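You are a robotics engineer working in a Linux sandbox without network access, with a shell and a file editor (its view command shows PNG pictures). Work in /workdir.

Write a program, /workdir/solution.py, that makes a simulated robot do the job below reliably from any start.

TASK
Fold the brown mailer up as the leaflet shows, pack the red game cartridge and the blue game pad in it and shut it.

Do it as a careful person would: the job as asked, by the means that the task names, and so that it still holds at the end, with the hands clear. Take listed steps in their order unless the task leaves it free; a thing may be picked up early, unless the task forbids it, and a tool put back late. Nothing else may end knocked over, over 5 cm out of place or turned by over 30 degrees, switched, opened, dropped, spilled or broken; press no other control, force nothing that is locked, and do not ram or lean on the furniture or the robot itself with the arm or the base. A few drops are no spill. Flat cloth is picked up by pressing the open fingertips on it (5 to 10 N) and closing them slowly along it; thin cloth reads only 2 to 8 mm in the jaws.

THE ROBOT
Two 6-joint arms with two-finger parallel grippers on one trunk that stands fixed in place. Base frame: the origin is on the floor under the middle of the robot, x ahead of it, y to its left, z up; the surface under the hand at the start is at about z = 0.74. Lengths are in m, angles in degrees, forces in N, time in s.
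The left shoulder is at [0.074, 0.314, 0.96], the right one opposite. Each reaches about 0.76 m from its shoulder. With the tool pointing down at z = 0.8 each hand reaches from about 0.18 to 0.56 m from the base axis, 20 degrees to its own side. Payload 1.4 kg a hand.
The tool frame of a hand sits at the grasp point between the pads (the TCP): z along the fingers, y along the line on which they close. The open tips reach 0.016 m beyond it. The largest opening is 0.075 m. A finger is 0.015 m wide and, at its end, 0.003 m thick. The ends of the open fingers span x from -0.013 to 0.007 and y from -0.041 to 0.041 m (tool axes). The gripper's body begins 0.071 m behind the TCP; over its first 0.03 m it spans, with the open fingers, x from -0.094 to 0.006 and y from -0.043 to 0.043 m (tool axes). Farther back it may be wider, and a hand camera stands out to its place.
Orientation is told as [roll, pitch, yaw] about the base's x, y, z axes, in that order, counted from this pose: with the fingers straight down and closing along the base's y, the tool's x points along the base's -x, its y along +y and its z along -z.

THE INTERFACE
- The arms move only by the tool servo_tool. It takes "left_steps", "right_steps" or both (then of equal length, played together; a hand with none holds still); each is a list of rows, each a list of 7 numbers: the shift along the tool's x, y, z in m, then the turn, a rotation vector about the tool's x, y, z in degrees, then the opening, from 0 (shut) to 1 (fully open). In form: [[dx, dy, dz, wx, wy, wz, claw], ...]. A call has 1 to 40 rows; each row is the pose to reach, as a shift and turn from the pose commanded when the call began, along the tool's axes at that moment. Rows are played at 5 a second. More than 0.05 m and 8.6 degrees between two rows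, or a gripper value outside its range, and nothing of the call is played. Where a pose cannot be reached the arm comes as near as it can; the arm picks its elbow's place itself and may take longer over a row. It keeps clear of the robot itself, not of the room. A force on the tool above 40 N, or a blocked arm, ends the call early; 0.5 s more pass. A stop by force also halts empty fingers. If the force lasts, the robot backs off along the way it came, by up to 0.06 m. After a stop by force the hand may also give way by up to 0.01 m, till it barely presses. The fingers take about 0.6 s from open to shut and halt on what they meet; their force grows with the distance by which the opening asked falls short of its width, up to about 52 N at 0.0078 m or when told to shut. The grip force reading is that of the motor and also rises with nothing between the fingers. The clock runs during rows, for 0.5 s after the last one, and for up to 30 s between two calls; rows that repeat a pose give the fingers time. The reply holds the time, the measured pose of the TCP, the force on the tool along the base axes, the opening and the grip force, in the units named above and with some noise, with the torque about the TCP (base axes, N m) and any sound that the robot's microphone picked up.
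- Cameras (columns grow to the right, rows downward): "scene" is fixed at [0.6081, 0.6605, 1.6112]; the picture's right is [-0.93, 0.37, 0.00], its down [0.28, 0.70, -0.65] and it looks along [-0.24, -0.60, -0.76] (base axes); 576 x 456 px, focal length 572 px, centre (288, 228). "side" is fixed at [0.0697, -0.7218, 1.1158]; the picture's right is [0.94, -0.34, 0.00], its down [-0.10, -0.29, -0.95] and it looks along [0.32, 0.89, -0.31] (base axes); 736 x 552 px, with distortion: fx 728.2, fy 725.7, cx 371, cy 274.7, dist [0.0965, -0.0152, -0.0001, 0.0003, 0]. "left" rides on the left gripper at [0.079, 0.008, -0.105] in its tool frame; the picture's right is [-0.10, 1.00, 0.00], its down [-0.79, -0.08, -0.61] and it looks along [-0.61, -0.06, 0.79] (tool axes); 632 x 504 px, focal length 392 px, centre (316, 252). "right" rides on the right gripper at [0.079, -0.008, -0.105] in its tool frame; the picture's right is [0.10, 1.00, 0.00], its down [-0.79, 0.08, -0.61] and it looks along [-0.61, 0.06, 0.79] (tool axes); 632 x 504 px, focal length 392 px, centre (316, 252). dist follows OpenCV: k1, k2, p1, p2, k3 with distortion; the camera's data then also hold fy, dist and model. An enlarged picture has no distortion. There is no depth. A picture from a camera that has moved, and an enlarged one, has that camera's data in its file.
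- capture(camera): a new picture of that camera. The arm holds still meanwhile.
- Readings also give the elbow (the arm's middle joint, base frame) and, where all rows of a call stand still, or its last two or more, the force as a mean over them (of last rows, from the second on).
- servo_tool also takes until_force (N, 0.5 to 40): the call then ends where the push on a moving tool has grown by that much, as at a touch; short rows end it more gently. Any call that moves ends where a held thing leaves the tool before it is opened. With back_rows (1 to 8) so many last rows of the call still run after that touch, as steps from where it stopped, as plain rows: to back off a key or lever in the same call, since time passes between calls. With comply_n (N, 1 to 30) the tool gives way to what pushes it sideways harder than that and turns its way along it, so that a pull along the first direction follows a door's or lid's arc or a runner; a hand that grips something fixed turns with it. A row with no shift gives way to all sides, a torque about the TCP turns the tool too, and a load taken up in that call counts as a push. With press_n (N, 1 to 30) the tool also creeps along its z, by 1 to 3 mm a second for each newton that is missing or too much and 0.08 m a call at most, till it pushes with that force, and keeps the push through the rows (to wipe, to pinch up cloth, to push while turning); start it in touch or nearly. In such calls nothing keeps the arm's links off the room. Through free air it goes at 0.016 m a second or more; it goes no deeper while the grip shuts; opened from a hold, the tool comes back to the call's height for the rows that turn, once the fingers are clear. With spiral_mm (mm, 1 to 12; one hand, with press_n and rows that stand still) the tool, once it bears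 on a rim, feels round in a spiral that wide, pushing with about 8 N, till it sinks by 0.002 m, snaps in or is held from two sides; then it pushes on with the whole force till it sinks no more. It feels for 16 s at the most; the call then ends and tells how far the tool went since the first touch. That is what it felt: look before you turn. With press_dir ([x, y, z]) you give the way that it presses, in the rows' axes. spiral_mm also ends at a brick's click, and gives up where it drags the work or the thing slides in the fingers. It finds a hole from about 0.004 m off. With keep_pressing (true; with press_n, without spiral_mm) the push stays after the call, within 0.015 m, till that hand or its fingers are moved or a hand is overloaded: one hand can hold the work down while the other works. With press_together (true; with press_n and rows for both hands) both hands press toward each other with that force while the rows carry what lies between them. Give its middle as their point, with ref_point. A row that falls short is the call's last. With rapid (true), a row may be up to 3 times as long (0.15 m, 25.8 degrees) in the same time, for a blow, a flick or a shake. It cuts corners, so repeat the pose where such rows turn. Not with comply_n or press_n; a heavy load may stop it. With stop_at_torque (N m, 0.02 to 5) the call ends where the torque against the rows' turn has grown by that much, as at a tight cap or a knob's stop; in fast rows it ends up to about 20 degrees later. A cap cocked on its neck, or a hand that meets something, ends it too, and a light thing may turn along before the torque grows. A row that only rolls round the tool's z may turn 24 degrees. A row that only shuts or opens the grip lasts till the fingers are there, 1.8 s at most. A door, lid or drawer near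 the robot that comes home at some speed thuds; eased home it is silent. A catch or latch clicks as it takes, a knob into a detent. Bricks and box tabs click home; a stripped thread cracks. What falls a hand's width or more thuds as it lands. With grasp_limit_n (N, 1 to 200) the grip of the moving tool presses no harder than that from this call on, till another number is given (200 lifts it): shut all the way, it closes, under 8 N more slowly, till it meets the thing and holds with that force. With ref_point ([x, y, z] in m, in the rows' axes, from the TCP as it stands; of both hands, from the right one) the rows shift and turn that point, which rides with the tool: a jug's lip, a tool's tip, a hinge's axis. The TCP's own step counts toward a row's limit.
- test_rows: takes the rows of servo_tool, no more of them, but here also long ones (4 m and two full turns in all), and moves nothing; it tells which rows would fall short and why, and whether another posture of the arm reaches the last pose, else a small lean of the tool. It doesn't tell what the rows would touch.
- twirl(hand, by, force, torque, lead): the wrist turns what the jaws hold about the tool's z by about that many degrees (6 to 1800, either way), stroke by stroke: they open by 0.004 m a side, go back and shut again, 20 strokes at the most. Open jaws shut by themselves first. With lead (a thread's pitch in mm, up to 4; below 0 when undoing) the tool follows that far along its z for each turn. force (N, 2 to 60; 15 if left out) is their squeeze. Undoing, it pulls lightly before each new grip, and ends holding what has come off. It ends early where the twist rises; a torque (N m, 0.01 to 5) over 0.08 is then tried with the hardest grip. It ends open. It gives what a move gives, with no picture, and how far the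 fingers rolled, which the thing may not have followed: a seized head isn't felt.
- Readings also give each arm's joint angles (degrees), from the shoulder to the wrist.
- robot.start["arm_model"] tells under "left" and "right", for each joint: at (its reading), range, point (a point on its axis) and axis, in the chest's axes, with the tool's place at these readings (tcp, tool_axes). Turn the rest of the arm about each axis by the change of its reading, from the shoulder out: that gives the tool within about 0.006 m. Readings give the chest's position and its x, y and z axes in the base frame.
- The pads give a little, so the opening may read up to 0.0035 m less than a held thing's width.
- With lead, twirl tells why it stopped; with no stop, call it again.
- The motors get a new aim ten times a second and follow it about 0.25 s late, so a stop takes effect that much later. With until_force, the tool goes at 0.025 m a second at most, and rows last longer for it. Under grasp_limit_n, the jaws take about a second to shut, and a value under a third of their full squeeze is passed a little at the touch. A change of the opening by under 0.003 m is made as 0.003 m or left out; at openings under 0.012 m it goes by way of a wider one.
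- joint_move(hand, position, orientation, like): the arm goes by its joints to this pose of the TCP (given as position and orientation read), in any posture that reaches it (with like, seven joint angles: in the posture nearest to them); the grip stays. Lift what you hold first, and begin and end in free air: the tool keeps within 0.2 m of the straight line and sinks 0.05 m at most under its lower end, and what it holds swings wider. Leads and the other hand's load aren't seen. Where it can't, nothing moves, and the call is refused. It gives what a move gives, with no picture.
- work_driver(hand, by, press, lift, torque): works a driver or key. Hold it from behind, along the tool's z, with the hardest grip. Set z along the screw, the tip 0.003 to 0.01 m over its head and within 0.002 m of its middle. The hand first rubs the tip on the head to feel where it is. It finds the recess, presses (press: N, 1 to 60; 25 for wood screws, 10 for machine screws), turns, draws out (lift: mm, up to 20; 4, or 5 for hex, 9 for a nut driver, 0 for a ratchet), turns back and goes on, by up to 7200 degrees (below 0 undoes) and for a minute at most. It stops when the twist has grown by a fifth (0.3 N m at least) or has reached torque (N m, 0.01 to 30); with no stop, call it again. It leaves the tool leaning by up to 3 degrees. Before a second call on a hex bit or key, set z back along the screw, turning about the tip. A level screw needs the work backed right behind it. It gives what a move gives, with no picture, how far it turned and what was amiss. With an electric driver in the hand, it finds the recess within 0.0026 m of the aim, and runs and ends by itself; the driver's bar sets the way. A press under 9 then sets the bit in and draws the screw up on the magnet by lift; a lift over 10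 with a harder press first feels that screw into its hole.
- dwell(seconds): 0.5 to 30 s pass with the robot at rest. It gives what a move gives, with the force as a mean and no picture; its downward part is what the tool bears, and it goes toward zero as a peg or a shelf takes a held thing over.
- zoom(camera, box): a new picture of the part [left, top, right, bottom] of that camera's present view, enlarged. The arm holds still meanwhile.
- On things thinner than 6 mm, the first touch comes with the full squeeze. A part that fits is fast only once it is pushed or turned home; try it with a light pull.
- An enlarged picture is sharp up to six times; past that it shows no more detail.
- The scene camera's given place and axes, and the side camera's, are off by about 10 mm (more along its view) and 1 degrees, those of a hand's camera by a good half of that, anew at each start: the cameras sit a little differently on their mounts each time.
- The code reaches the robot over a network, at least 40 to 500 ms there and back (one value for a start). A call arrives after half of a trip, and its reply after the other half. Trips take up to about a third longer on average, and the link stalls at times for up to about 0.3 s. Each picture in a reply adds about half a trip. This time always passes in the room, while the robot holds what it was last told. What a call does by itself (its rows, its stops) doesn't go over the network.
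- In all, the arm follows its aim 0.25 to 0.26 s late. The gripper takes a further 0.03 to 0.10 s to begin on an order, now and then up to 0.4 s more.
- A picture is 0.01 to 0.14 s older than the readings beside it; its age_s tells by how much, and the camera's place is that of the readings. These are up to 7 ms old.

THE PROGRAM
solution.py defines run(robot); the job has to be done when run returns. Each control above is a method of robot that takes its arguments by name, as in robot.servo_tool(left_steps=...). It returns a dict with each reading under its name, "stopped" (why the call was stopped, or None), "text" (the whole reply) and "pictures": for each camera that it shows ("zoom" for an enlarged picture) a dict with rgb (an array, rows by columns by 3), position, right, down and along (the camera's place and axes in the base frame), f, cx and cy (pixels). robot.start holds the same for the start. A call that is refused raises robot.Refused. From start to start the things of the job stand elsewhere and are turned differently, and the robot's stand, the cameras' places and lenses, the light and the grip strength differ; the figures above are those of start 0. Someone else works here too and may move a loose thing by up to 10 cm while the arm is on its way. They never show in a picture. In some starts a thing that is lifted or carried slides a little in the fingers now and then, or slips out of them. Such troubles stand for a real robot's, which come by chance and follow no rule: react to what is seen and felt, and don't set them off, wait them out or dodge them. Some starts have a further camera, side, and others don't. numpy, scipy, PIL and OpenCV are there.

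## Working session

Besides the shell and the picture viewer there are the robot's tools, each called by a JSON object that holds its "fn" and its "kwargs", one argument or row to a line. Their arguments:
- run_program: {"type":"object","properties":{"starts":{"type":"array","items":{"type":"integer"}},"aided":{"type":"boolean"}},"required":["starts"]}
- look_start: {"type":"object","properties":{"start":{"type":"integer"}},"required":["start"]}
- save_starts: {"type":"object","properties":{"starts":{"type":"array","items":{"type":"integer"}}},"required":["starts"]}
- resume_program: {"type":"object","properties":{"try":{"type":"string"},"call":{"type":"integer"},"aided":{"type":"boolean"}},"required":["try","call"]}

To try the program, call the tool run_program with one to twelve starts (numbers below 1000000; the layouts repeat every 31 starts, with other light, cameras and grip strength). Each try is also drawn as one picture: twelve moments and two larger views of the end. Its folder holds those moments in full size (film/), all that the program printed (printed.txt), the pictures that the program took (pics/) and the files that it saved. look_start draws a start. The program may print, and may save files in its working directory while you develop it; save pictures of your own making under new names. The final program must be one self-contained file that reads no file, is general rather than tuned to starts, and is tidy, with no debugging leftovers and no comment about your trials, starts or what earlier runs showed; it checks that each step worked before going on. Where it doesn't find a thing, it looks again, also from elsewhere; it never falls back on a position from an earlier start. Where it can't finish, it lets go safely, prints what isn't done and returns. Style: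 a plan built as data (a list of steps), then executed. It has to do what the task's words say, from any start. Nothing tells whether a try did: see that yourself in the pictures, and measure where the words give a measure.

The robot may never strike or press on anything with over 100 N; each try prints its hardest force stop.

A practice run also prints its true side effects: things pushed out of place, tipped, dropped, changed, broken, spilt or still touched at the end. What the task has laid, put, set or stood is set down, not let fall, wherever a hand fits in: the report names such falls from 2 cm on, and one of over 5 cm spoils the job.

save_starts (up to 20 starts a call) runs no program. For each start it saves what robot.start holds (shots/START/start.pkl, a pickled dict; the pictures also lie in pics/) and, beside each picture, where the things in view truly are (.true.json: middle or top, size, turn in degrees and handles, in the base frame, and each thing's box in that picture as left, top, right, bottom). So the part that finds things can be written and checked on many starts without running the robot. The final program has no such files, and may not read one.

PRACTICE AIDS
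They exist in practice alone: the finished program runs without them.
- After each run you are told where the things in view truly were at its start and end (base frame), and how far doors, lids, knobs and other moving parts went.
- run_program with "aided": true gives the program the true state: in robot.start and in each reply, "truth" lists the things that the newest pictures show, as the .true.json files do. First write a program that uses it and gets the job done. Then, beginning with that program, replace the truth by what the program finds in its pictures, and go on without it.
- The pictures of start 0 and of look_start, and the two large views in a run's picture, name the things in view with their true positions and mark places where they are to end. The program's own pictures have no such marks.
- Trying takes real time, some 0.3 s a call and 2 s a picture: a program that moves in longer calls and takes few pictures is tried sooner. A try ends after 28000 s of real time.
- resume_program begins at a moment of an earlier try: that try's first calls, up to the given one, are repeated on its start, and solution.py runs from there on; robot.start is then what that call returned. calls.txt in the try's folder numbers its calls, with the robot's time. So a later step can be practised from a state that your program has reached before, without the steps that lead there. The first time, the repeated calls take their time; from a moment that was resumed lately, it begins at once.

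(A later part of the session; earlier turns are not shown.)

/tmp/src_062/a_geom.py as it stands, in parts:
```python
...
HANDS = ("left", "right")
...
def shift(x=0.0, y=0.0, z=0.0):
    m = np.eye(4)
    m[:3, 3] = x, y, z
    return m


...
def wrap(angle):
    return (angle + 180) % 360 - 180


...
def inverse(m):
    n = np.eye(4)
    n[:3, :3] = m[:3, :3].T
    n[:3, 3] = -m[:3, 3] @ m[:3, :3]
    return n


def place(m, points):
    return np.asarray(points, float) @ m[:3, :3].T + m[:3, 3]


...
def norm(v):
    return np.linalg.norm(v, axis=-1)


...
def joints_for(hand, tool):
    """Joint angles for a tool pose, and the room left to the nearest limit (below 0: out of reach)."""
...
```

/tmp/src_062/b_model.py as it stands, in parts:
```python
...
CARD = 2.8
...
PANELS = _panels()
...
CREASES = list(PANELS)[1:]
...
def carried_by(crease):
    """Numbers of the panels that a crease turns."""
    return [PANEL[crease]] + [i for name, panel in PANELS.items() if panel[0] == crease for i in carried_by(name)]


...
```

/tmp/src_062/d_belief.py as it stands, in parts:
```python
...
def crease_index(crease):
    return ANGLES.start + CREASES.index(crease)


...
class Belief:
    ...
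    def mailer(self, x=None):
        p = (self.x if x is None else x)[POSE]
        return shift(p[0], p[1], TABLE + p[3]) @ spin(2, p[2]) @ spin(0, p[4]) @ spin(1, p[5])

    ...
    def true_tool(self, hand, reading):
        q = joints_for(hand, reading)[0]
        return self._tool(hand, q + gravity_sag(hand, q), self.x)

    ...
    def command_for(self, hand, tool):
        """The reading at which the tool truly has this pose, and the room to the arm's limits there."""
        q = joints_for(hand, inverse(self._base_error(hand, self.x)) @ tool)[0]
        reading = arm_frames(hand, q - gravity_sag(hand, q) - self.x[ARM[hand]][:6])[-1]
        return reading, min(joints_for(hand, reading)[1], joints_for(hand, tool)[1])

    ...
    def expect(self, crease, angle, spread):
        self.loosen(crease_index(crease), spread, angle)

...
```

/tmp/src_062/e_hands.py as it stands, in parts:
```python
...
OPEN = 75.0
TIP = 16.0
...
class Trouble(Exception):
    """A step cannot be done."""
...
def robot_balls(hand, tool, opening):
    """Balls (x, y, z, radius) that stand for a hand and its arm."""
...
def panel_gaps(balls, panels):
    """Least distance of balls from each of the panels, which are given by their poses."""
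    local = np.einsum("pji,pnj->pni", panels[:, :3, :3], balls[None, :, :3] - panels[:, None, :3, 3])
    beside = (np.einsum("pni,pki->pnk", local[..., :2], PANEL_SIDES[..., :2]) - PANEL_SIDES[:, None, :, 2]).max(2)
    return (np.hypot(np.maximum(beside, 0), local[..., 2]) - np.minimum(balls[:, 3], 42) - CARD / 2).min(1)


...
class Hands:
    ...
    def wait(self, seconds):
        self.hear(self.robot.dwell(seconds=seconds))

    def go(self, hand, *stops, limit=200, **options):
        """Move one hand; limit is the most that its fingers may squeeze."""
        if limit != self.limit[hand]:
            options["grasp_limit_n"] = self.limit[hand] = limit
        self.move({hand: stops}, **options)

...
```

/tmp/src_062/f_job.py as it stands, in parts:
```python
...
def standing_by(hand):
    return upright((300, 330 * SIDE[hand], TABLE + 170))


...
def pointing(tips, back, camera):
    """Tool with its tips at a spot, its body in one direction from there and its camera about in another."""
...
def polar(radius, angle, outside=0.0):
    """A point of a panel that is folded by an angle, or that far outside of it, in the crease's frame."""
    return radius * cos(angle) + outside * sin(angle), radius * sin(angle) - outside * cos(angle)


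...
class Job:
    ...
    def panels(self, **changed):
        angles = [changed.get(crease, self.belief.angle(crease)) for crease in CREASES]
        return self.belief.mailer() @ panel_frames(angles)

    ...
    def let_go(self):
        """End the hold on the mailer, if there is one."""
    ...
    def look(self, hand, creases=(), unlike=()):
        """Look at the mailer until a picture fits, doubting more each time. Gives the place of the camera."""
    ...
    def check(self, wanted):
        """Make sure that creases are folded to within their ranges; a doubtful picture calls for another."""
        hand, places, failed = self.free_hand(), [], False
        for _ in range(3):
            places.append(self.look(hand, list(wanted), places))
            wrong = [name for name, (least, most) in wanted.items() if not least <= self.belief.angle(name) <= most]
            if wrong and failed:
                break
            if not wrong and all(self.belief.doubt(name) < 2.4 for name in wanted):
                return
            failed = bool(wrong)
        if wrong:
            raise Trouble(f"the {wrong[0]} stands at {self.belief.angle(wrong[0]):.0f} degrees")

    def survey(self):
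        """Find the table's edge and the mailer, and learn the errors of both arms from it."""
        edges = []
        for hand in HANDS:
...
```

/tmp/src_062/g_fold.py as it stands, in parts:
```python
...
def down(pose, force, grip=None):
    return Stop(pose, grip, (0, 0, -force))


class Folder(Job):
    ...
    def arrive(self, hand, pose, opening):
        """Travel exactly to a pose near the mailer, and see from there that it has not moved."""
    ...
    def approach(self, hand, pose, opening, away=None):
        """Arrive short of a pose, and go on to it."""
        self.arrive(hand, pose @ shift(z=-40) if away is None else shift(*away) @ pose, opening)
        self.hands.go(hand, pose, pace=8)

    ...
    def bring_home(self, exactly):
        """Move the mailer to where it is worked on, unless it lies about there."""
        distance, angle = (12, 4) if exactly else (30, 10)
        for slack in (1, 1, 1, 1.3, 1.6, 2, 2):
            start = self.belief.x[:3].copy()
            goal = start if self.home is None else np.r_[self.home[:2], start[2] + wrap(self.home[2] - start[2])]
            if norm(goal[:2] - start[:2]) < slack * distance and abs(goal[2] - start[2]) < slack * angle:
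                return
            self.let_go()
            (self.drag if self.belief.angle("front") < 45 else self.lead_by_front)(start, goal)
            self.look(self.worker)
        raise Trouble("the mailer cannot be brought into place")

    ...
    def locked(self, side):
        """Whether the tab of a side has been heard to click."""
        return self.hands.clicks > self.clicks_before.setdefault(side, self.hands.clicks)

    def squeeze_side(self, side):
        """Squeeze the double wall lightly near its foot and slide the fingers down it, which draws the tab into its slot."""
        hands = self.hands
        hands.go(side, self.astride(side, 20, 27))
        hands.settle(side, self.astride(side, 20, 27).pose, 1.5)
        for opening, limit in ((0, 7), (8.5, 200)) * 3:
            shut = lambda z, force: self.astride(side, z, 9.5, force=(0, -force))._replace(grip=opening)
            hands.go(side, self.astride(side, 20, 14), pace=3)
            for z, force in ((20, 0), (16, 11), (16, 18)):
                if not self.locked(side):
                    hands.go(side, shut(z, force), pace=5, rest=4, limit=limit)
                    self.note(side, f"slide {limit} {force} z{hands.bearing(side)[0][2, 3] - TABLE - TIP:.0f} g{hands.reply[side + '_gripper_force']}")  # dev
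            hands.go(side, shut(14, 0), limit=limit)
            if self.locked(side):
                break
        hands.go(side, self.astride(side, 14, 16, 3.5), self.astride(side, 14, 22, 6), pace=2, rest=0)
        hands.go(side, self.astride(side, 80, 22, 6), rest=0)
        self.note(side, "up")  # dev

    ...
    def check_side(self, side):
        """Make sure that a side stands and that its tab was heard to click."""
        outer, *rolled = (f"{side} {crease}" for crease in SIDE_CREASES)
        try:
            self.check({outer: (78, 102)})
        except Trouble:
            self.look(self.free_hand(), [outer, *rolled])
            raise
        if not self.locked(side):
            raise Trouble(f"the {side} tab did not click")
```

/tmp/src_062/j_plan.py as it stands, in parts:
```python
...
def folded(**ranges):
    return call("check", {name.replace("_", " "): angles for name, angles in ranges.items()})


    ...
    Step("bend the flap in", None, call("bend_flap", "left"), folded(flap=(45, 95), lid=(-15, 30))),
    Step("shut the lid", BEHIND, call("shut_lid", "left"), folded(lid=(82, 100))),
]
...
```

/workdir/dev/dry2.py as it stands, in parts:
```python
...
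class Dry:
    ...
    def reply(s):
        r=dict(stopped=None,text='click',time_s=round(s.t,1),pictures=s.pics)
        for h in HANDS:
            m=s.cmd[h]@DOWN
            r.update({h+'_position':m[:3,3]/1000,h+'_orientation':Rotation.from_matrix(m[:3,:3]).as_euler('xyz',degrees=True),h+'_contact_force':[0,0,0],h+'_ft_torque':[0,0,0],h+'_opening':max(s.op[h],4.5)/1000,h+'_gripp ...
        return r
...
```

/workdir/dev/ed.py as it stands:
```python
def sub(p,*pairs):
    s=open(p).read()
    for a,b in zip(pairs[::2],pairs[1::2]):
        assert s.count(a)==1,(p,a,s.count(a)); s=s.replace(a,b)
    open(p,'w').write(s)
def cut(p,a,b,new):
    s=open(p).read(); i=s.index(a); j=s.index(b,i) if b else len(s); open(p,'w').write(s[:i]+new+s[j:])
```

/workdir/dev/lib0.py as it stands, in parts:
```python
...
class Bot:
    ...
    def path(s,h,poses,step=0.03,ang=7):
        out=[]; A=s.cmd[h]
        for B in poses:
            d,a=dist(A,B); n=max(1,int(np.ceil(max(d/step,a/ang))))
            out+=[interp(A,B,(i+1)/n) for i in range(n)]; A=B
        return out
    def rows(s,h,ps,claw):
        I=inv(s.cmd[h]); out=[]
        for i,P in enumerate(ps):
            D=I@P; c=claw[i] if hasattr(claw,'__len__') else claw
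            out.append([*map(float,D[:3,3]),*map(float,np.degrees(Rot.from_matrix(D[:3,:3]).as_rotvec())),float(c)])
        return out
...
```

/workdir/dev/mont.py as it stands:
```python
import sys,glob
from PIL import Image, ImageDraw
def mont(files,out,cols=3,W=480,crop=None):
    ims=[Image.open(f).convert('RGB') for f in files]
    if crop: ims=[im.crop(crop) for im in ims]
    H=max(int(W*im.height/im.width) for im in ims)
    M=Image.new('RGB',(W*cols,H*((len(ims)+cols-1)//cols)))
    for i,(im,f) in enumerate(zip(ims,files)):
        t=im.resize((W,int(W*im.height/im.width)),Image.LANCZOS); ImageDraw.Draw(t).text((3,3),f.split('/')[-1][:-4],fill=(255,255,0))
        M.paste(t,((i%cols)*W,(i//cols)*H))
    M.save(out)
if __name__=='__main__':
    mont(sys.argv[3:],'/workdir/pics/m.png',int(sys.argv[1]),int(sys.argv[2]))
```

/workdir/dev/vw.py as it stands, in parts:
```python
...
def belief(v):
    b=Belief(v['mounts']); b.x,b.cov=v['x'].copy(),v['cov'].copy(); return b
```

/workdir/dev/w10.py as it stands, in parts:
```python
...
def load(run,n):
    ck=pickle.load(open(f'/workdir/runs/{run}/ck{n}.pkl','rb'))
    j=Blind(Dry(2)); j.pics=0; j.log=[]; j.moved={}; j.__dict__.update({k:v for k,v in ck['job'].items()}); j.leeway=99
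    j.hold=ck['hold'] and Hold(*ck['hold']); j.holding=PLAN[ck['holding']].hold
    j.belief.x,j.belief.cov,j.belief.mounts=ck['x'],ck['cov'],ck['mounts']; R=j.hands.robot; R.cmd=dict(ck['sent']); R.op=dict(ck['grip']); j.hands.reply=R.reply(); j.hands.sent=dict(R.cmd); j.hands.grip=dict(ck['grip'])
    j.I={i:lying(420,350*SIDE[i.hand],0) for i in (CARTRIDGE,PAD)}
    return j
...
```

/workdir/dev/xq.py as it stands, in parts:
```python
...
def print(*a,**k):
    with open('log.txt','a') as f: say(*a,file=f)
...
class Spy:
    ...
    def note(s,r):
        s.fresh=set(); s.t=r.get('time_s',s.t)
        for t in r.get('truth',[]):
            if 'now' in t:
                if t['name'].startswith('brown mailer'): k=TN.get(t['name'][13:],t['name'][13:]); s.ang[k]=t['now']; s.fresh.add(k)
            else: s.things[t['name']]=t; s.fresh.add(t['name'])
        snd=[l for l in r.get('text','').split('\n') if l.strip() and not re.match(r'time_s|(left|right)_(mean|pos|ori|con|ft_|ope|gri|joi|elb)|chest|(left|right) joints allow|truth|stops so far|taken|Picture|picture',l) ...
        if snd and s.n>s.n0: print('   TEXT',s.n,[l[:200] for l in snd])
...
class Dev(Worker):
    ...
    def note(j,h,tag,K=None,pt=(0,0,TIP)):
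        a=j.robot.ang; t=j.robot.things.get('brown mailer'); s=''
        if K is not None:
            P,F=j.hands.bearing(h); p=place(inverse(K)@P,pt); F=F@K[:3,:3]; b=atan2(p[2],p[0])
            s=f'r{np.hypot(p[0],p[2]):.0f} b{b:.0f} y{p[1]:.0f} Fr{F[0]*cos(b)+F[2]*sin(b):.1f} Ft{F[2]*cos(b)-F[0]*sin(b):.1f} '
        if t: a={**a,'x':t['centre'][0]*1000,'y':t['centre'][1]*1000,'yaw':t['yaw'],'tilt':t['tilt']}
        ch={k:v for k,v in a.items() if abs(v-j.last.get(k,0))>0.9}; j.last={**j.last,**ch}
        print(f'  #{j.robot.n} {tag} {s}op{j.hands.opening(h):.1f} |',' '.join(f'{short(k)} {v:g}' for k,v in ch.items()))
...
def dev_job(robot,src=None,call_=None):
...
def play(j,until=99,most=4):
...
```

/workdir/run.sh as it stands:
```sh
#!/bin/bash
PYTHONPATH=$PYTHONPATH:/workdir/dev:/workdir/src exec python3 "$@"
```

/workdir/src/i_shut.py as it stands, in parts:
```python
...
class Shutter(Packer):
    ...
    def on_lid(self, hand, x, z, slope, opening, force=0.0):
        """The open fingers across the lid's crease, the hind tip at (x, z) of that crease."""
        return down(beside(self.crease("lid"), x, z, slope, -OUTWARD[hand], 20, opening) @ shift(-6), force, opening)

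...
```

```bash
cd /workdir; cat runs/064_start125/log.txt | sed 's/array//g; s/  */ /g' | cut -c1-170
```

```text
 see#440 r q0.97 d[0.9 0.1 0.1] e[ 7.6 -3. -0.5]
 #443 backs [-0. 56.4 33.5] op0.0 | Lbacear 89.4 Lwaltop 86.9 Linnwal 92.4 Loutwal 89.5 Lwin 98.7 Lfroear 89.4 bac 89.3 fro 89.3 fla 60.2 Rbacear 89.4 Rwin 93.9 Rfroear 8
 see#446 l q1.0 d[-0.5 -0.4 -0.2] e[ 7.1 -3.4 -0.6]
 #449 bad down op74.9 | bac 91.3 lid 13 fla 85.5 x 350 y -3 yaw -84
 #453 bad op74.8 | lid 6 fla 61 x 334 y -2 yaw -85
 see#455 l q0.1 d[0. 0. 0.] e[ 36.1 -20.4 13.4] lid 88>88~4.0(2.1)! fla 91>91~2.0(55.0)! Lwin 97>97~1.4(80.0)!
 see#455 l q0.35 d[0. 0. 0.] e[ -8.9 -35.8 13.4] lid 88>88~4.0(2.1)! fla 91>91~2.0(55.0)! Lwin 97>97~1.4(80.0)!
 see#457 l q0.38 d[0. 0. 0.] e[ 40.1 -20.4 11.4] lid 88>88~5.7(5.0)! fla 91>91~4.5(55.0)! Lwin 97>97~4.2(79.9)!
 see#462 l q0.53 d[0. 0. 0.] e[ 49.5 0.8 -91. ] lid 88>88~5.7(3.8)! fla 91>91~4.5(55.2)! Lwin 97>97~4.2(119.0)!
 see#466 l q0.44 d[0. 0. 0.] e[60. 40.1 95.8] lid 88>88~5.7(5.6)! fla 91>91~4.5(61.0)!
 see#466 l q0.21 d[0. 0. 0.] e[ 81.4 -51.7 81.4] lid 88>88~5.7(5.6)! fla 91>91~4.5(61.0)!
 see#474 l q0.48 d[0. 0. 0.] e[ 30.5 -16.1 177.2] lid 88>88~5.7(1.7)! fla 91>91~4.5(60.1)!
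shut the lid: there is no place to look from
 see#480 l q0.62 d[0. 0. 0.] e[ 15.7 -14.1 -0.8] lid 88>88~6.4(2.8)! fla 91>91~5.4(60.0)!
 see#482 l q0.74 d[-6.5 8.2 0.6] e[ 9.3 -5.9 -0.2] lid 88>3~2.1(2.6) fla 91>92~1.8(61.6)!
 see#484 l q0.79 d[-0.9 -0.3 -0.1] e[ 8.4 -6.2 -0.3] lid 3>6~1.5(2.8) fla 92>92~1.7(59.5)!
 see#488 r q0.81 d[-3. 1.3 -0.3] e[ 5.4 -4.9 -0.7] fla 92>92~1.2(59.6)!
 shifted
 see#490 r q0.82 d[-0.6 0.4 0.1] e[ 4.8 -4.5 -0.6] fla 92>92~1.1(59.6)!
 see#499 r q0.87 d[ 2. 1.3 -0.7] e[ 7.6 -3.5 -1.5] fla 92>93~0.9(59.6)!
 see#502 r q0.9 d[ 0.4 -0.4 0.1] e[ 8. -3.9 -1.3] fla 93>93~1.0(59.6)!
 #508 backs [ 0.2 56.3 33.4] op0.0 | bac 89.8 lid 2.9 fla 59.6 x 384 y 14 yaw -89
 see#512 l q0.92 d[-1.5 -0. -0.2] e[ 6.5 -3.9 -1.6] fla 93>93~1.4(59.6)!
 #517 settled op36.1 | bac 91.2 lid 50.4 fla 116.4 x 385 y 13
 #518 in op42.8 | lid 67.1 fla 110.9 x 388
 #519 opened op75.0 | lid 64.4 fla 105.2 x 387
 #520 down op75.0 | lid 91.5 fla 88 y 14
 #524 shut op75.0 | x 386
 see#526 l q0.97 d[ 1. -0.3 0.1] e[ 5.4 -4.2 -1.4] lid 88>92~0.6(91.5)
== 21 shut the lid ck526 t=1124 cpu=31 [386. 14. -89.] Lbacear 89 Lwaltop 87 Linnwal 93 Loutwal 90 Lwin 99 Lfroear 89? bac 91 lid 92 fro 89 fla 88 Rbacear 89? Rwin 93 Rfr
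END ok 22 [386. 14. -89.] Lbacear 89 Lwaltop 87 Linnwal 93 Loutwal 90 Lwin 99 Lfroear 89? bac 91 lid 92 fro 89 fla 88 Rbacear 89? Rwin 93 Rfroear 89? Routwal 90 Rwaltop 9
```

```bash
cd /workdir && python3 - <<'E'
import sys; sys.path.insert(0,'dev')
from ed import *
sub('src/f_job.py','''        if wrong:
            raise Trouble(f"the {wrong[0]} stands at {self.belief.angle(wrong[0]):.0f} degrees")
''','''        if wrong:
            angle, carried = self.belief.angle(wrong[0]), [CREASES[panel - 1] for panel in carried_by(wrong[0])]
            if carried[1:]:
                self.look(hand, carried)
            raise Trouble(f"the {wrong[0]} stands at {angle:.0f} degrees")
''')
cut('src/g_fold.py','''        outer, *rolled =''','''        if not self.locked(side):
            raise Trouble(f"the {side} tab''','''        self.check({side + " outer wall": (78, 102)})
''')
E
tail -8 src/g_fold.py
cat > dev/y6.py <<'E'
from xq import *
def run(robot):
    j=dev_job(robot,'062_start125',436); j.teach=False
    real=j.shut_lid; n=[0]
    def bad(hand):
        hands=j.hands; self=j; bent=80
        if n[0]: return real(hand)
        wedge = lambda lid, flap, off=0.0: self.on_lid(hand, *self.wedge(lid, flap, off))
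        lid, flap = self.belief.angle("lid"), self.belief.angle("flap")
        start = wedge(lid, flap, 8)
        self.approach(hand, start.pose, start.grip, (0, 0, 20)); n[0]=1
        hands.go(hand, *[wedge(*stop) for stop in ((lid+2,65,3),(lid+4,75,1),(20,75),(35,72),(50,68),(66,66,3))], pace=5)
        j.note(hand,'bad in')
        along = norm(self.wedge(66, 118)[:2])
        press = lambda angle, slope, opening, force: self.on_lid(hand, *polar(along, angle, CARD / 2), slope, opening, force)
        hands.go(hand, press(67, 14, OPEN, 4), press(70, 5, OPEN, 4), pace=6)
        hands.go(hand, press(80, 5, OPEN, 6), press(90, 5, OPEN, 8), press(90, 5, OPEN, 12), pace=5)
        j.note(hand,'bad down'); hands.wait(8)
        hands.go(hand, press(90, 5, OPEN, 0), shift(z=40) @ press(90, 5, OPEN, 0).pose)
        j.let_go(); j.belief.expect("lid", 88, 4); j.belief.expect("flap", 91, 2); j.note(hand,'bad')
    j.shut_lid=bad
    play(j)
E
python3 dev/mk.py xq.py y6.py
```

```text
            for crease in SIDE_CREASES:
                self.belief.expect(f"{side} {crease}", 90, 3)

    def check_side(self, side):
        """Make sure that a side stands and that its tab was heard to click."""
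        self.check({side + " outer wall": (78, 102)})
        if not self.locked(side):
            raise Trouble(f"the {side} tab did not click")
2148 lines
```

{"fn": "resume_program", "kwargs": {
  "try": "062_start125",
  "call": 436,
  "aided": true
}}

```text
start 125: the program ran to its end; ended at 1174 s after 108 calls; force stops 0; side effects: none; picture: runs/065_start125/film.png
truly, at the start (base frame, m): brown mailer middle [0.4, 0.013, 0.741], turned -31.0 degrees; red game cartridge middle [0.45, 0.408, 0.748], turned -113.0 degrees; brown mailer inside top [0.402, 0.016, 0.743], turned -31.0 degrees; blue game pad middle [0.408, -0.226, 0.748], turned 160.0 degrees; brown mailer left back ear middle [0.352, 0.13, 0.741], turned to 0.0 degrees (shut 90.0, open 0.0); brown mailer left wall top middle [0.275, 0.086, 0.741], turned to -0.0 degrees (shut 90.0, open 0.0); brown mailer left inner wall middle [0.248, 0.102, 0.741], turned to -0.0 degrees (shut 90.0, open 0.0); brown mailer left outer wall middle [0.303, 0.07, 0.741], turned to -0.0 degrees (shut 90.0, open 0.0); brown mailer left lid wing middle [0.398, 0.193, 0.741], turned to 0.0 degrees (shut 90.0, open 0.0); brown mailer left front ear middle [0.274, -0.002, 0.741], turned to -0.0 degrees (shut 90.0, open 0.0); brown mailer back wall middle [0.44, 0.08, 0.741], turned to -0.0 degrees (shut 90.0, open 0.0); brown mailer lid middle [0.478, 0.146, 0.741], turned to -0.0 degrees (shut 90.0, open 0.0); brown mailer front wall middle [0.36, -0.054, 0.741], turned to 0.0 degrees (shut 90.0, open 0.0); brown mailer tuck flap middle [0.515, 0.208, 0.741], turned to -0.0 degrees (shut 90.0, open 0.0); brown mailer right back ear middle [0.526, 0.027, 0.741], turned to 0.0 degrees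 (shut 90.0, open 0.0); brown mailer right lid wing middle [0.558, 0.098, 0.741], turned to 0.0 degrees (shut 90.0, open 0.0)
truly, at the end (base frame, m): brown mailer middle [0.667, -0.085, 0.741], turned -105.0 degrees; red game cartridge middle [0.663, -0.094, 0.751], turned 161.0 degrees; brown mailer inside top [0.671, -0.086, 0.743], turned -105.0 degrees; blue game pad middle [0.654, -0.08, 0.767], turned 160.0 degrees; brown mailer tuck flap middle [0.633, -0.076, 0.866], turned to 64.7 degrees (shut 90.0, open 0.0); brown mailer lid middle [0.685, -0.09, 0.836], turned to 40.1 degrees (shut 90.0, open 0.0); brown mailer front wall middle [0.619, -0.072, 0.77], turned to 89.7 degrees (shut 90.0, open 0.0); brown mailer right lid wing middle [0.651, -0.154, 0.823], turned to 93.7 degrees (shut 90.0, open 0.0); brown mailer left lid wing middle [0.688, -0.019, 0.823], turned to 98.4 degrees (shut 90.0, open 0.0); brown mailer right wall top middle [0.646, -0.162, 0.799], turned to 92.0 degrees (shut 90.0, open 0.0); brown mailer left wall top middle [0.688, -0.008, 0.8], turned to 86.7 degrees (shut 90.0, open 0.0); brown mailer left front ear middle [0.661, 0.0, 0.769], turned to 89.4 degrees (shut 90.0, open 0.0); brown mailer right inner wall middle [0.647, -0.159, 0.771], turned to 87.3 degrees (shut 90.0, open 0.0); brown mailer right outer wall middle [0.645, -0.166, 0.771], turned to 89.5 degrees (shut 90.0, open 0.0); brown mailer left inner wall middle [0.687, -0.011, 0.772], turned to 92.6 degrees (shut 90.0, open 0.0); brown mailer left outer wall middle [0.689, -0.004, 0.771], turned to 89.5 degrees (shut 90.0, open 0.0)
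truly, parts that move: brown mailer left back ear turns from 90 (shut) to 0 (open) degrees: 0 at the start, 0 to 89.4 on the way, 89.4 at the end; brown mailer left wall top turns from 90 (shut) to 0 (open) degrees: -0 at the start, -0 to 86.9 on the way, 86.7 at the end; brown mailer left inner wall turns from 90 (shut) to 0 (open) degrees: -0 at the start, -0 to 92.6 on the way, 92.6 at the end; brown mailer left outer wall turns from 90 (shut) to 0 (open) degrees: -0 at the start, -0 to 89.5 on the way, 89.5 at the end; brown mailer left lid wing turns from 90 (shut) to 0 (open) degrees: 0 at the start, 0 to 98.8 on the way, 98.4 at the end; brown mailer left front ear turns from 90 (shut) to 0 (open) degrees: -0 at the start, -0 to 89.4 on the way, 89.4 at the end; brown mailer back wall turns from 90 (shut) to 0 (open) degrees: -0 at the start, -0 to 91.3 on the way, 89.5 at the end; brown mailer lid turns from 90 (shut) to 0 (open) degrees: -0 at the start, -0.7 to 79.9 on the way, 40.1 at the end
FAILED shut the lid: Trouble('the mailer is out of reach') 21
```

```bash
cd /workdir; cat runs/065_start125/log.txt | sed 's/array//g; s/  */ /g' | cut -c1-170
```

```text
 see#440 r q0.97 d[0.8 0.1 0.2] e[ 7.5 -3. -0.4]
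 #444 backs [-1.2 56.6 34.2] op0.0 | Lbacear 89.4 Lwaltop 86.9 Linnwal 92.4 Loutwal 89.5 Lwin 98.7 Lfroear 89.4 bac 89.3 fro 89.3 fla 60.2 Rbacear 89.4 Rwin 94 Rfroear 89
 see#447 l q1.0 d[-0.8 -0.6 -0.1] e[ 6.7 -3.6 -0.6]
 #449 bad in op44.7 | bac 91.3 lid 30.4 fla 109.8 x 388 y -4 yaw -83
 #451 bad down op73.9 | bac 88.4 lid 71.4 fla 101.1 x 400 y 2 yaw -87
 #455 bad op74.5 | lid 45.6 fla 100 x 408 y 0 yaw -92
 see#457 l q0.01 d[0. 0. 0.] e[-81.3 -37.6 63.4] lid 88>88~4.0(42.0)! fla 91>91~2.0(83.9)!
 see#457 l q0.55 d[0. 0. 0.] e[ 5.5 -30.1 -18.2] lid 88>88~4.0(42.0)! fla 91>91~2.0(83.9)!
 see#459 l q0.14 d[0. 0. 0.] e[-80.3 -37.6 63.4] lid 88>88~5.7(42.5)! fla 91>91~4.5(64.7)!
 see#459 l q1.0 d[ -1.5 -9. -10. ] e[ 6.9 -4. -0.6] lid 88>43~2.4(42.5) fla 91>92~3.2(64.7)!
 see#461 l q0.95 d[ 0.8 0.1 -0.1] e[ 7.7 -3.9 -0.7] lid 43>41~0.9(42.5) fla 92>92~3.1(64.7)!
 see#463 l q0.72 d[0.2 0.2 0. ] e[ 7.9 -3.7 -0.7] lid 41>35~0.9(42.5)! fla 92>90~2.1(64.7)! Rwin 94>94~0.9(93.8) Lwin 97>98~0.9(98.6)
shut the lid: the lid stands at 41 degrees
 see#469 l q0.64 d[0. 0. 0.] e[ 7.9 -3.7 -0.7] lid 35>35~3.1(42.4)! fla 90>90~3.6(64.7)!
 see#471 l q0.8 d[-0.3 0.8 0.1] e[ 7.6 -2.9 -0.5] lid 35>40~1.4(42.4) fla 90>88~2.9(64.7)!
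 see#473 l q0.68 d[ 0. 0.1 -0.1] e[ 7.6 -2.8 -0.6] lid 40>41~0.9(42.4) fla 88>87~2.1(64.7)!
 see#475 l q0.77 d[ 0. -0.2 0. ] e[ 7.7 -3. -0.6] lid 41>40~0.8(42.4) fla 87>87~2.1(64.7)! Rwin 94>95~0.8(93.8) Lwin 99>100~0.8(98.5)
 see#481 r q0.0 d[0. 0. 0.] e[-24.3 6. 0.4] lid 40>40~0.9(64.5)! fla 87>87~2.1(77.5)!
 see#481 r q0.26 d[0. 0. 0.] e[15.8 8.4 2.8] lid 40>40~0.9(64.5)! fla 87>87~2.1(77.5)!
 see#483 r q0.0 d[0. 0. 0.] e[-28.3 12. -2.6] fla 87>87~2.1(64.7)!
 see#483 r q0.84 d[ 0.3 0.7 -1.4] e[ 8.3 -3.6 -1. ] fla 87>87~2.1(64.7)!
 shifted
 see#486 r q0.11 d[0. 0. 0.] e[ -8.7 -22.6 3. ] lid 41>41~0.8(79.9)! fla 87>87~2.2(64.5)!
 see#486 r q0.59 d[0. 0. 0.] e[ -6. -10.8 -0.6] lid 41>41~0.8(79.9)! fla 87>87~2.2(64.5)!
 see#488 r q0.3 d[0. 0. 0.] e[ 0.3 -33.6 11. ] lid 41>41~0.8(47.3)! fla 87>87~2.2(64.3)!
 see#488 r q0.76 d[-0.1 -0.3 -0.6] e[ 9.1 -5.4 -1. ] lid 41>41~0.8(47.3)! fla 87>87~2.1(64.3)!
 shifted
 see#492 r q0.28 d[0. 0. 0.] e[-16.9 14.6 -2. ] lid 41>41~0.9(63.1)! fla 87>87~2.2(76.2)!
 see#492 r q0.0 d[0. 0. 0.] e[ 23.1 3.5 -10.4] lid 41>41~0.9(63.1)! fla 87>87~2.2(76.2)!
 see#494 r q0.02 d[0. 0. 0.] e[-17.9 19.6 -4. ] lid 41>41~0.9(47.3)! fla 87>87~2.2(64.7)!
 see#494 r q0.61 d[0. 0. 0.] e[ 9.1 -5.9 0.8] lid 41>41~0.9(47.3)! fla 87>87~2.2(64.7)!
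 see#496 r q0.89 d[ 26.5 -24.6 3.8] e[ 8.6 -4.9 -0.2] fla 87>86~3.0(64.7)!
 shifted
 see#501 r q0.36 d[0. 0. 0.] e[-15.4 11.1 -2.2] lid 46>46~1.0(71.8)! fla 86>86~3.0(71.5)!
 see#501 r q0.11 d[0. 0. 0.] e[ 20.8 -4.9 -16.6] lid 46>46~1.0(71.8)! fla 86>86~3.0(71.5)!
 see#503 r q0.0 d[0. 0. 0.] e[-38.4 31.1 -5.2] fla 86>86~3.0(64.7)!
 see#503 r q0.68 d[-2.3 -2.7 -0.2] e[ 8.4 -8.1 -0.6] fla 86>86~3.0(64.7)!
 see#505 r q0.77 d[ 44.7 -36.4 4.4] e[ 6.3 -5.4 -0.8] fla 86>87~3.0(64.7)!
 shifted
 see#509 r q0.0 d[0. 0. 0.] e[-11.7 9.6 -6.8]
 see#509 r q0.93 d[-6.9 -4.1 -1.6] e[12.7 -6.9 -1.2] POSE!
 shifted
 see#513 r q0.0 d[0. 0. 0.] e[-12.3 6.1 -7.2]
 see#513 r q0.92 d[-9.1 -3. -5. ] e[14.2 -3.7 -0.8] POSE!
 shifted
 see#518 r q0.34 d[0. 0. 0.] e[ 4.2 6.3 -7.8] fla 89>89~1.0(101.3)!
 see#520 r q0.2 d[0. 0. 0.] e[ 0.2 17.3 -14.8] lid 47>47~1.0(37.5)! fla 89>89~1.0(60.0)!
 see#522 r q0.84 d[ 5.8 -23.3 13.8] e[ 6. -6.1 -1. ] fla 89>88~1.8(60.0)!
 shifted
 see#526 r q0.58 d[0. 0. 0.] e[ -8. 12.9 -16. ] fla 88>88~1.9(80.5)!
 see#528 r q0.38 d[0. 0. 0.] e[-14. 18.9 -21. ] fla 88>88~1.9(64.7)!
 see#530 r q0.74 d[ 19.2 -24.4 19.5] e[ 5.2 -5.5 -1.5] fla 88>86~1.6(64.7)!
 shifted
shut the lid: the mailer is out of reach
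 see#533 r q0.81 d[-0.1 -0.1 0.8] e[ 5.1 -5.6 -0.6] lid 44>43~1.5(40.1) fla 86>85~2.0(64.7)!
 see#535 r q0.71 d[ 0.5 -0.8 -0.1] e[ 5.5 -6.4 -0.8] lid 43>42~1.1(40.1) fla 85>85~1.6(64.7)!
 see#537 r q0.79 d[ 0.3 -0.1 -0. ] e[ 5.8 -6.4 -0.8] lid 42>42~0.9(40.1) fla 85>64~0.9(64.7) Rwin 94>94~1.0(93.7) Lwin 99>97~1.6(98.4)
shut the lid: the mailer is out of reach
 see#540 r q0.88 d[0.8 0.8 0.1] e[ 6.6 -5.7 -0.7] lid 42>42~1.3(40.1) Routwal 92>95~1.1(89.5)!
 see#542 r q0.84 d[ 0.2 -1.5 -0.1] e[ 6.8 -7.2 -0.8] lid 42>42~1.0(40.1) Routwal 95>96~0.8(89.5)!
 see#544 r q0.72 d[-0.5 -0.4 -0.1] e[ 6.3 -7.6 -0.9] lid 42>42~0.9(40.1) fla 64>63~1.0(64.7) Routwal 96>96~0.7(89.5)! Rwin 93>91~1.1(93.7) Lwin 98>99~1.0(98.4)
shut the lid: the mailer is out of reach
END FAILED shut the lid: Trouble('the mailer is out of reach') 21 [ 667. -85. -105.] Lbacear 89? Lwaltop 87 Linnwal 93 Loutwal 90 Lwin 98 Lfroear 89 bac 90? lid 40 fro 90
```

```bash
cd /workdir && ls runs/065_start125/film | tr '\n' ' '; cat dev/w10.py; sed -n '470,490p' runs/065_start125/calls.txt | cut -c1-150; head -3 runs/065_start125/calls.txt | cut -c1-200
```

```text
00_908s.png 01_908s.png 02_958s.png 03_958s.png 04_1013s.png 05_1013s.png 06_1069s.png 07_1069s.png 08_1130s.png 09_1130s.png 10_1174s.png 11_1174s.png """w10.py RUN CK [steps]: dry replay from a checkpoint; prints travels"""
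from dry2 import *
def load(run,n):
    ck=pickle.load(open(f'/workdir/runs/{run}/ck{n}.pkl','rb'))
    j=Blind(Dry(2)); j.pics=0; j.log=[]; j.moved={}; j.__dict__.update({k:v for k,v in ck['job'].items()}); j.leeway=99
    j.hold=ck['hold'] and Hold(*ck['hold']); j.holding=PLAN[ck['holding']].hold
    j.belief.x,j.belief.cov,j.belief.mounts=ck['x'],ck['cov'],ck['mounts']; R=j.hands.robot; R.cmd=dict(ck['sent']); R.op=dict(ck['grip']); j.hands.reply=R.reply(); j.hands.sent=dict(R.cmd); j.hands.grip=dict(ck['grip'])
    j.I={i:lying(420,350*SIDE[i.hand],0) for i in (CARTRIDGE,PAD)}
    return j
if __name__=='__main__':
    j=load(sys.argv[1],int(sys.argv[2])); play_=j.hands._play; print(j.belief.x[:3],j.home)
    def spy(rows,rest,o):
        fn=[f.name for f in traceback.extract_stack() if 'src' in f.filename and 'e_hands' not in f.filename][-3:]
        for h,r in rows.items():
            if 'go_round' in fn and h==sys.argv[3]:
                print(fn,h,len(r))
                for c,g in r[-14:]:
                    P=j.belief.true_tool(h,c); b=robot_balls(h,P,g); pg=panel_gaps(b,j.panels())
                    print('  ',place(inverse(j.belief.mailer())@P,(0,0,TIP)).round(),joints_for(h,c)[0].round(),round(g),list(PANELS)[pg.argmin()],round(pg.min()))
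        return play_(rows,rest,o)
    j.hands._play=spy
    try: j.attempt(PLAN[j.step])
    except Trouble as e: print(e)
470 999.2 s servo_tool
471 999.3 s capture
472 1004.2 s servo_tool
473 1004.3 s capture
474 1007.3 s servo_tool
475 1007.4 s capture
476 1012.8 s servo_tool
477 1023.4 s servo_tool
478 1024.4 s servo_tool
479 1025.4 s servo_tool
480 1026.4 s servo_tool
481 1026.5 s capture
482 1033.3 s servo_tool
483 1033.4 s capture
484 1042.1 s servo_tool
485 1043.1 s servo_tool
486 1043.2 s capture
487 1050.4 s servo_tool
488 1050.5 s capture
489 1059.6 s servo_tool
490 1060.6 s servo_tool
1 2.9 s servo_tool
2 4.8 s servo_tool
3 6.8 s servo_tool
```

View /workdir/runs/065_start125/film.png

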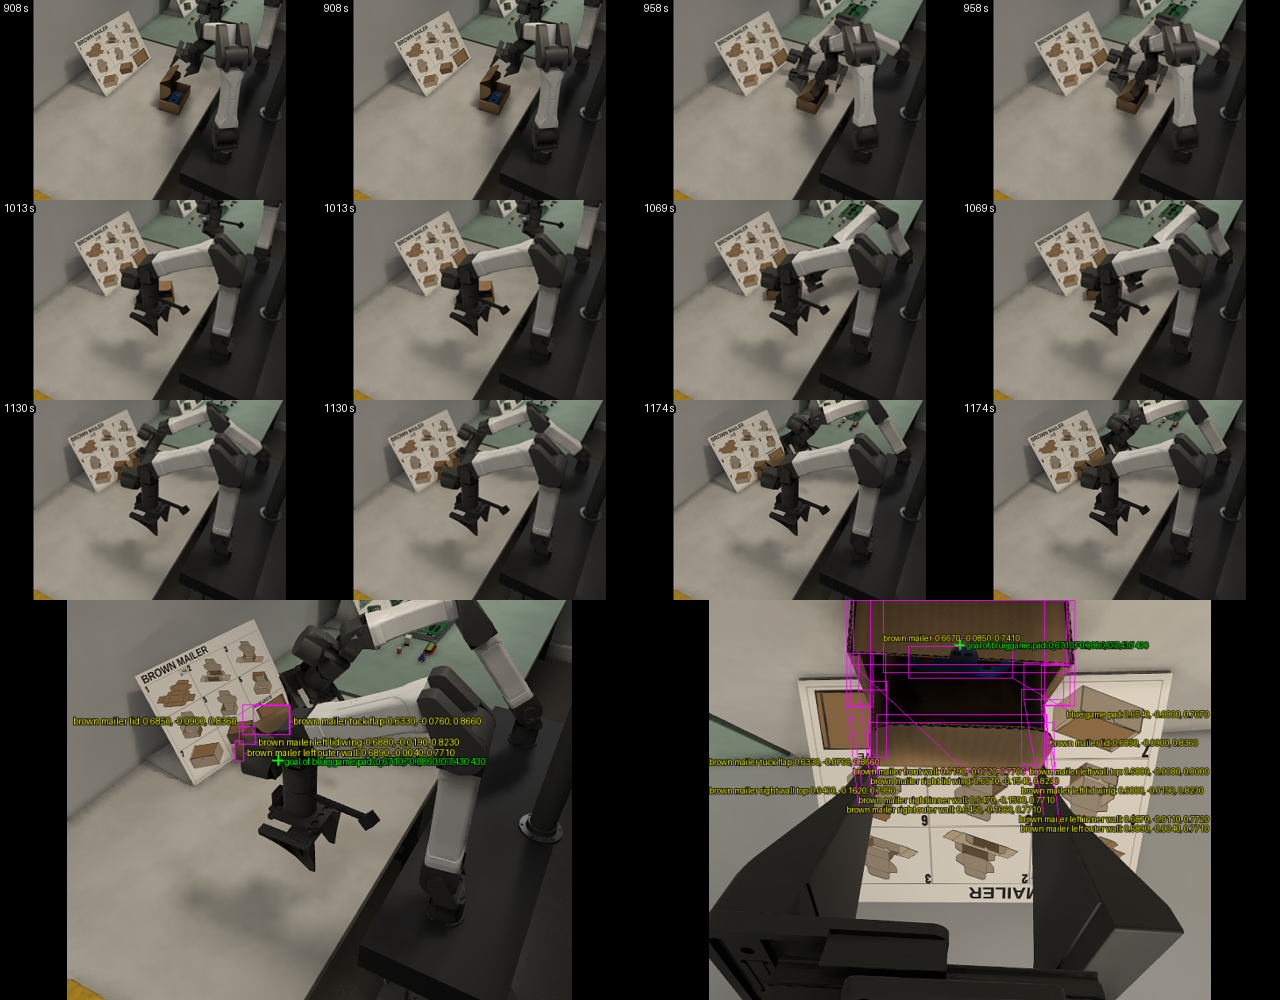

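```bash
cd /workdir && cat > dev/w15.py <<'E'
from w10 import *
j=load('062_start125',436)
v=pickle.load(open('/workdir/runs/065_start125/view475.pkl','rb')); j.belief.x=v['x'].copy()
j.belief.x[crease_index('lid')]=float(sys.argv[1]); j.belief.x[crease_index('flap')]=float(sys.argv[2])
R=j.hands.robot; R.cmd={h:j.belief.command_for(h,standing_by(h))[0] for h in HANDS}; j.hands.reply=R.reply(); j.hands.sent=dict(R.cmd)
play_=j.hands._play
def spy(rows,rest,o):
    for h,r in rows.items():
        print(h,len(r))
        for c,g in r[::2]+r[-1:]:
            P=j.belief.true_tool(h,c); b=robot_balls(h,P,g); pg=panel_gaps(b,j.panels(flap=float(sys.argv[3])))
            k=np.argmin([panel_gaps(b[i:i+1],j.panels(flap=float(sys.argv[3]))).min() for i in range(len(b))])
            print('  ',place(inverse(j.belief.mailer())@P,(0,0,TIP)).round(),joints_for(h,c)[0].round(),round(g),list(PANELS)[pg.argmin()],round(pg.min()),k-len(b),place(inverse(j.belief.mailer()),b[k,:3]).round())
    return play_(rows,rest,o)
j.hands._play=spy
try: j.arrive('right', shift(*(j.belief.mailer()[:3,:3]@(20,12,12)))@j.belief.mailer()@pointing((0,66,34),(0.93,0.12,0.35),(0,-1,0)),0)
except Trouble as e: print(e)
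E
./run.sh dev/w15.py 41 87 65 | tail -32; ls runs/065_start125/pics/*.png | xargs -n1 basename | tr '\n' ' '
```

```text
right 15
   [317. 213. 161.] [-3.  3. 25. 58.  2. -1.] 28 flap 223 -79 [296. 201. 215.]
   [274. 194. 144.] [ 2.  1. 32. 44.  4. 12.] 24 flap 194 -80 [270. 177. 197.]
   [231. 176. 127.] [ 6.  1. 38. 28.  6. 25.] 20 right wall top 152 -93 [221. 172. 132.]
   [188. 157. 110.] [ 9.  3. 45. 10.  7. 38.] 16 right wall top 113 -94 [184. 148. 113.]
   [146. 138.  94.] [ 13.  10.  50. -11.  10.  49.] 12 right wall top 90 -94 [143. 130.  98.]
   [103. 118.  77.] [ 15.  22.  51. -33.  12.  61.] 8 right outer wall 62 -94 [102. 112.  81.]
   [61. 98. 62.] [ 18.  37.  48. -54.  15.  72.] 4 right wing 32 -67 [65. 94. 59.]
   [20. 78. 46.] [ 20.  53.  39. -69.  19.  84.] 0 right wing 18 -53 [71. 87. 56.]
   [20. 78. 46.] [ 20.  53.  39. -69.  19.  84.] 0 right wing 18 -53 [71. 87. 56.]
492_left.png 496_right.png 503_left.png 514_left.png 516_left.png 518_left.png 520_left.png 526_left.png 528_left.png 530_left.png 532_left.png 539_right.png 541_right.png 544_right.png 546_right.png 550_right.png 553_right.png 555_right.png 560_right.png 562_right.png 564_right.png 568_right.png 572_right.png 577_right.png 579_right.png 581_right.png 586_right.png 588_right.png 590_right.png 593_right.png 595_right.png 597_right.png 600_right.png 602_right.png 604_right.png 
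```

```bash
cd /workdir && python3 dev/mont.py 4 400 runs/065_start125/pics/{496_right,532_left,539_right,541_right,544_right,546_right,550_right,560_right}.png
```

```text
(no output)
```

View /workdir/pics/m.png

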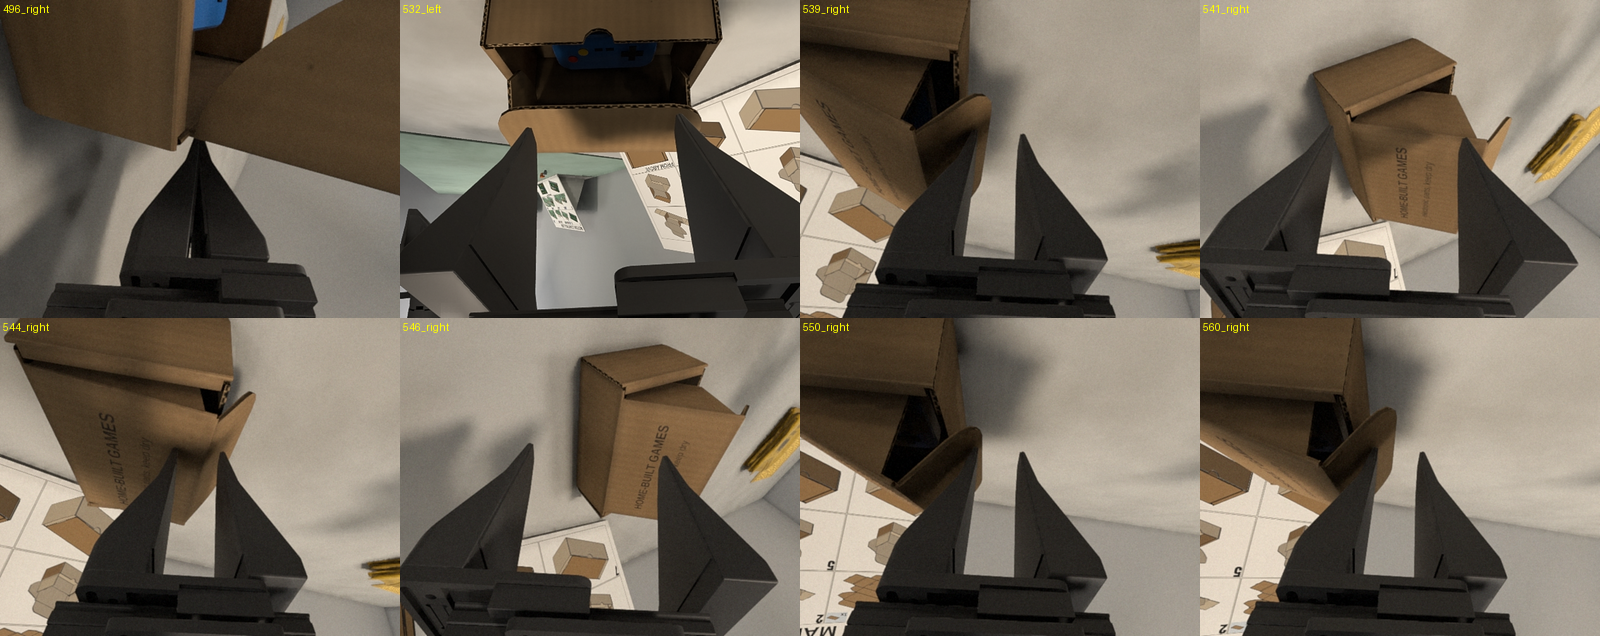

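```bash
cd /workdir && python3 - <<'E'
import sys; sys.path.insert(0,'dev')
from ed import *
sub('src/g_fold.py','''        """Move the mailer to where it is worked on, unless it lies about there."""
        distance, angle = (12, 4) if exactly else (30, 10)
        for slack in (1, 1, 1, 1.3, 1.6, 2, 2):
            start = self.belief.x[:3].copy()
            goal = start if self.home is None else np.r_[self.home[:2], start[2] + wrap(self.home[2] - start[2])]
''','''        """Move the mailer to where it is worked on, unless it lies about there or its lid hangs over the front wall."""
        if self.home is None or self.belief.angle("lid") > 20:
            return
        distance, angle = (12, 4) if exactly else (30, 10)
        for slack in (1, 1, 1, 1.3, 1.6, 2, 2):
            start = self.belief.x[:3].copy()
            goal = np.r_[self.home[:2], start[2] + wrap(self.home[2] - start[2])]
''')
open('src/i_shut.py','a').write('''
    def check_shut(self):
        """Make sure that the lid stays down. If it does not, the flap has sprung back as well."""
        try:
            self.check({"lid": (82, 100)})
        except Trouble:
            if self.belief.angle("lid") < 70:
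                self.belief.expect("flap", 63, 5)
            raise
''')
sub('src/j_plan.py','folded(lid=(82, 100))','call("check_shut")')
E
python3 dev/mk.py xq.py y6.py
```

```text
2159 lines
```

{"fn": "resume_program", "kwargs": {
  "try": "062_start125",
  "call": 436,
  "aided": true
}}

```text
start 125: the program ran to its end; ended at 1086 s after 79 calls; force stops 0; side effects: post box back is still touched; picture: runs/066_start125/film.png
truly, at the start (base frame, m): brown mailer middle [0.4, 0.013, 0.741], turned -31.0 degrees; red game cartridge middle [0.45, 0.408, 0.748], turned -113.0 degrees; brown mailer inside top [0.402, 0.016, 0.743], turned -31.0 degrees; blue game pad middle [0.408, -0.226, 0.748], turned 160.0 degrees; brown mailer left back ear middle [0.352, 0.13, 0.741], turned to 0.0 degrees (shut 90.0, open 0.0); brown mailer left wall top middle [0.275, 0.086, 0.741], turned to -0.0 degrees (shut 90.0, open 0.0); brown mailer left inner wall middle [0.248, 0.102, 0.741], turned to -0.0 degrees (shut 90.0, open 0.0); brown mailer left outer wall middle [0.303, 0.07, 0.741], turned to -0.0 degrees (shut 90.0, open 0.0); brown mailer left lid wing middle [0.398, 0.193, 0.741], turned to 0.0 degrees (shut 90.0, open 0.0); brown mailer left front ear middle [0.274, -0.002, 0.741], turned to -0.0 degrees (shut 90.0, open 0.0); brown mailer back wall middle [0.44, 0.08, 0.741], turned to -0.0 degrees (shut 90.0, open 0.0); brown mailer lid middle [0.478, 0.146, 0.741], turned to -0.0 degrees (shut 90.0, open 0.0); brown mailer front wall middle [0.36, -0.054, 0.741], turned to 0.0 degrees (shut 90.0, open 0.0); brown mailer tuck flap middle [0.515, 0.208, 0.741], turned to -0.0 degrees (shut 90.0, open 0.0); brown mailer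 right back ear middle [0.526, 0.027, 0.741], turned to 0.0 degrees (shut 90.0, open 0.0); brown mailer right lid wing middle [0.558, 0.098, 0.741], turned to 0.0 degrees (shut 90.0, open 0.0)
truly, at the end (base frame, m): brown mailer middle [0.469, 0.026, 0.741], turned -156.0 degrees; red game cartridge middle [0.467, 0.009, 0.751], turned 114.0 degrees; brown mailer inside top [0.471, 0.022, 0.743], turned -156.0 degrees; blue game pad middle [0.477, 0.012, 0.767], turned 114.0 degrees; brown mailer back wall middle [0.489, -0.019, 0.771], turned to 90.0 degrees (shut 90.0, open 0.0); brown mailer lid middle [0.478, 0.006, 0.839], turned to 34.6 degrees (shut 90.0, open 0.0); brown mailer right inner wall middle [0.399, -0.006, 0.771], turned to 88.4 degrees (shut 90.0, open 0.0); brown mailer right outer wall middle [0.393, -0.009, 0.771], turned to 89.5 degrees (shut 90.0, open 0.0); brown mailer right wall top middle [0.396, -0.007, 0.799], turned to 90.9 degrees (shut 90.0, open 0.0); brown mailer right lid wing middle [0.407, -0.008, 0.827], turned to 93.8 degrees (shut 90.0, open 0.0); brown mailer left inner wall middle [0.539, 0.057, 0.772], turned to 92.9 degrees (shut 90.0, open 0.0); brown mailer front wall middle [0.449, 0.07, 0.77], turned to 90.6 degrees (shut 90.0, open 0.0); brown mailer left lid wing middle [0.534, 0.05, 0.827], turned to 98.5 degrees (shut 90.0, open 0.0); brown mailer left wall top middle [0.542, 0.059, 0.8], turned to 86.4 degrees (shut 90.0, open 0.0); brown mailer left outer wall middle [0.545, 0.06, 0.771], turned to 89.5 degrees (shut 90.0, open 0.0); brown mailer left front ear middle [0.531, 0.084, 0.769], turned to 89.4 degrees (shut 90.0, open 0.0)
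truly, parts that move: brown mailer left back ear turns from 90 (shut) to 0 (open) degrees: 0 at the start, 0 to 89.4 on the way, 89.4 at the end; brown mailer left wall top turns from 90 (shut) to 0 (open) degrees: -0 at the start, -0 to 86.9 on the way, 86.4 at the end; brown mailer left inner wall turns from 90 (shut) to 0 (open) degrees: -0 at the start, -0 to 92.9 on the way, 92.9 at the end; brown mailer left outer wall turns from 90 (shut) to 0 (open) degrees: -0 at the start, -0 to 89.5 on the way, 89.5 at the end; brown mailer left lid wing turns from 90 (shut) to 0 (open) degrees: 0 at the start, 0 to 98.8 on the way, 98.5 at the end; brown mailer left front ear turns from 90 (shut) to 0 (open) degrees: -0 at the start, -0 to 89.4 on the way, 89.4 at the end; brown mailer back wall turns from 90 (shut) to 0 (open) degrees: -0 at the start, -0 to 91.3 on the way, 90 at the end; brown mailer lid turns from 90 (shut) to 0 (open) degrees: -0 at the start, -0.7 to 70.7 on the way, 34.6 at the end
FAILED shut the lid: Trouble('the left hand cannot reach [454.  66. 92 21
```

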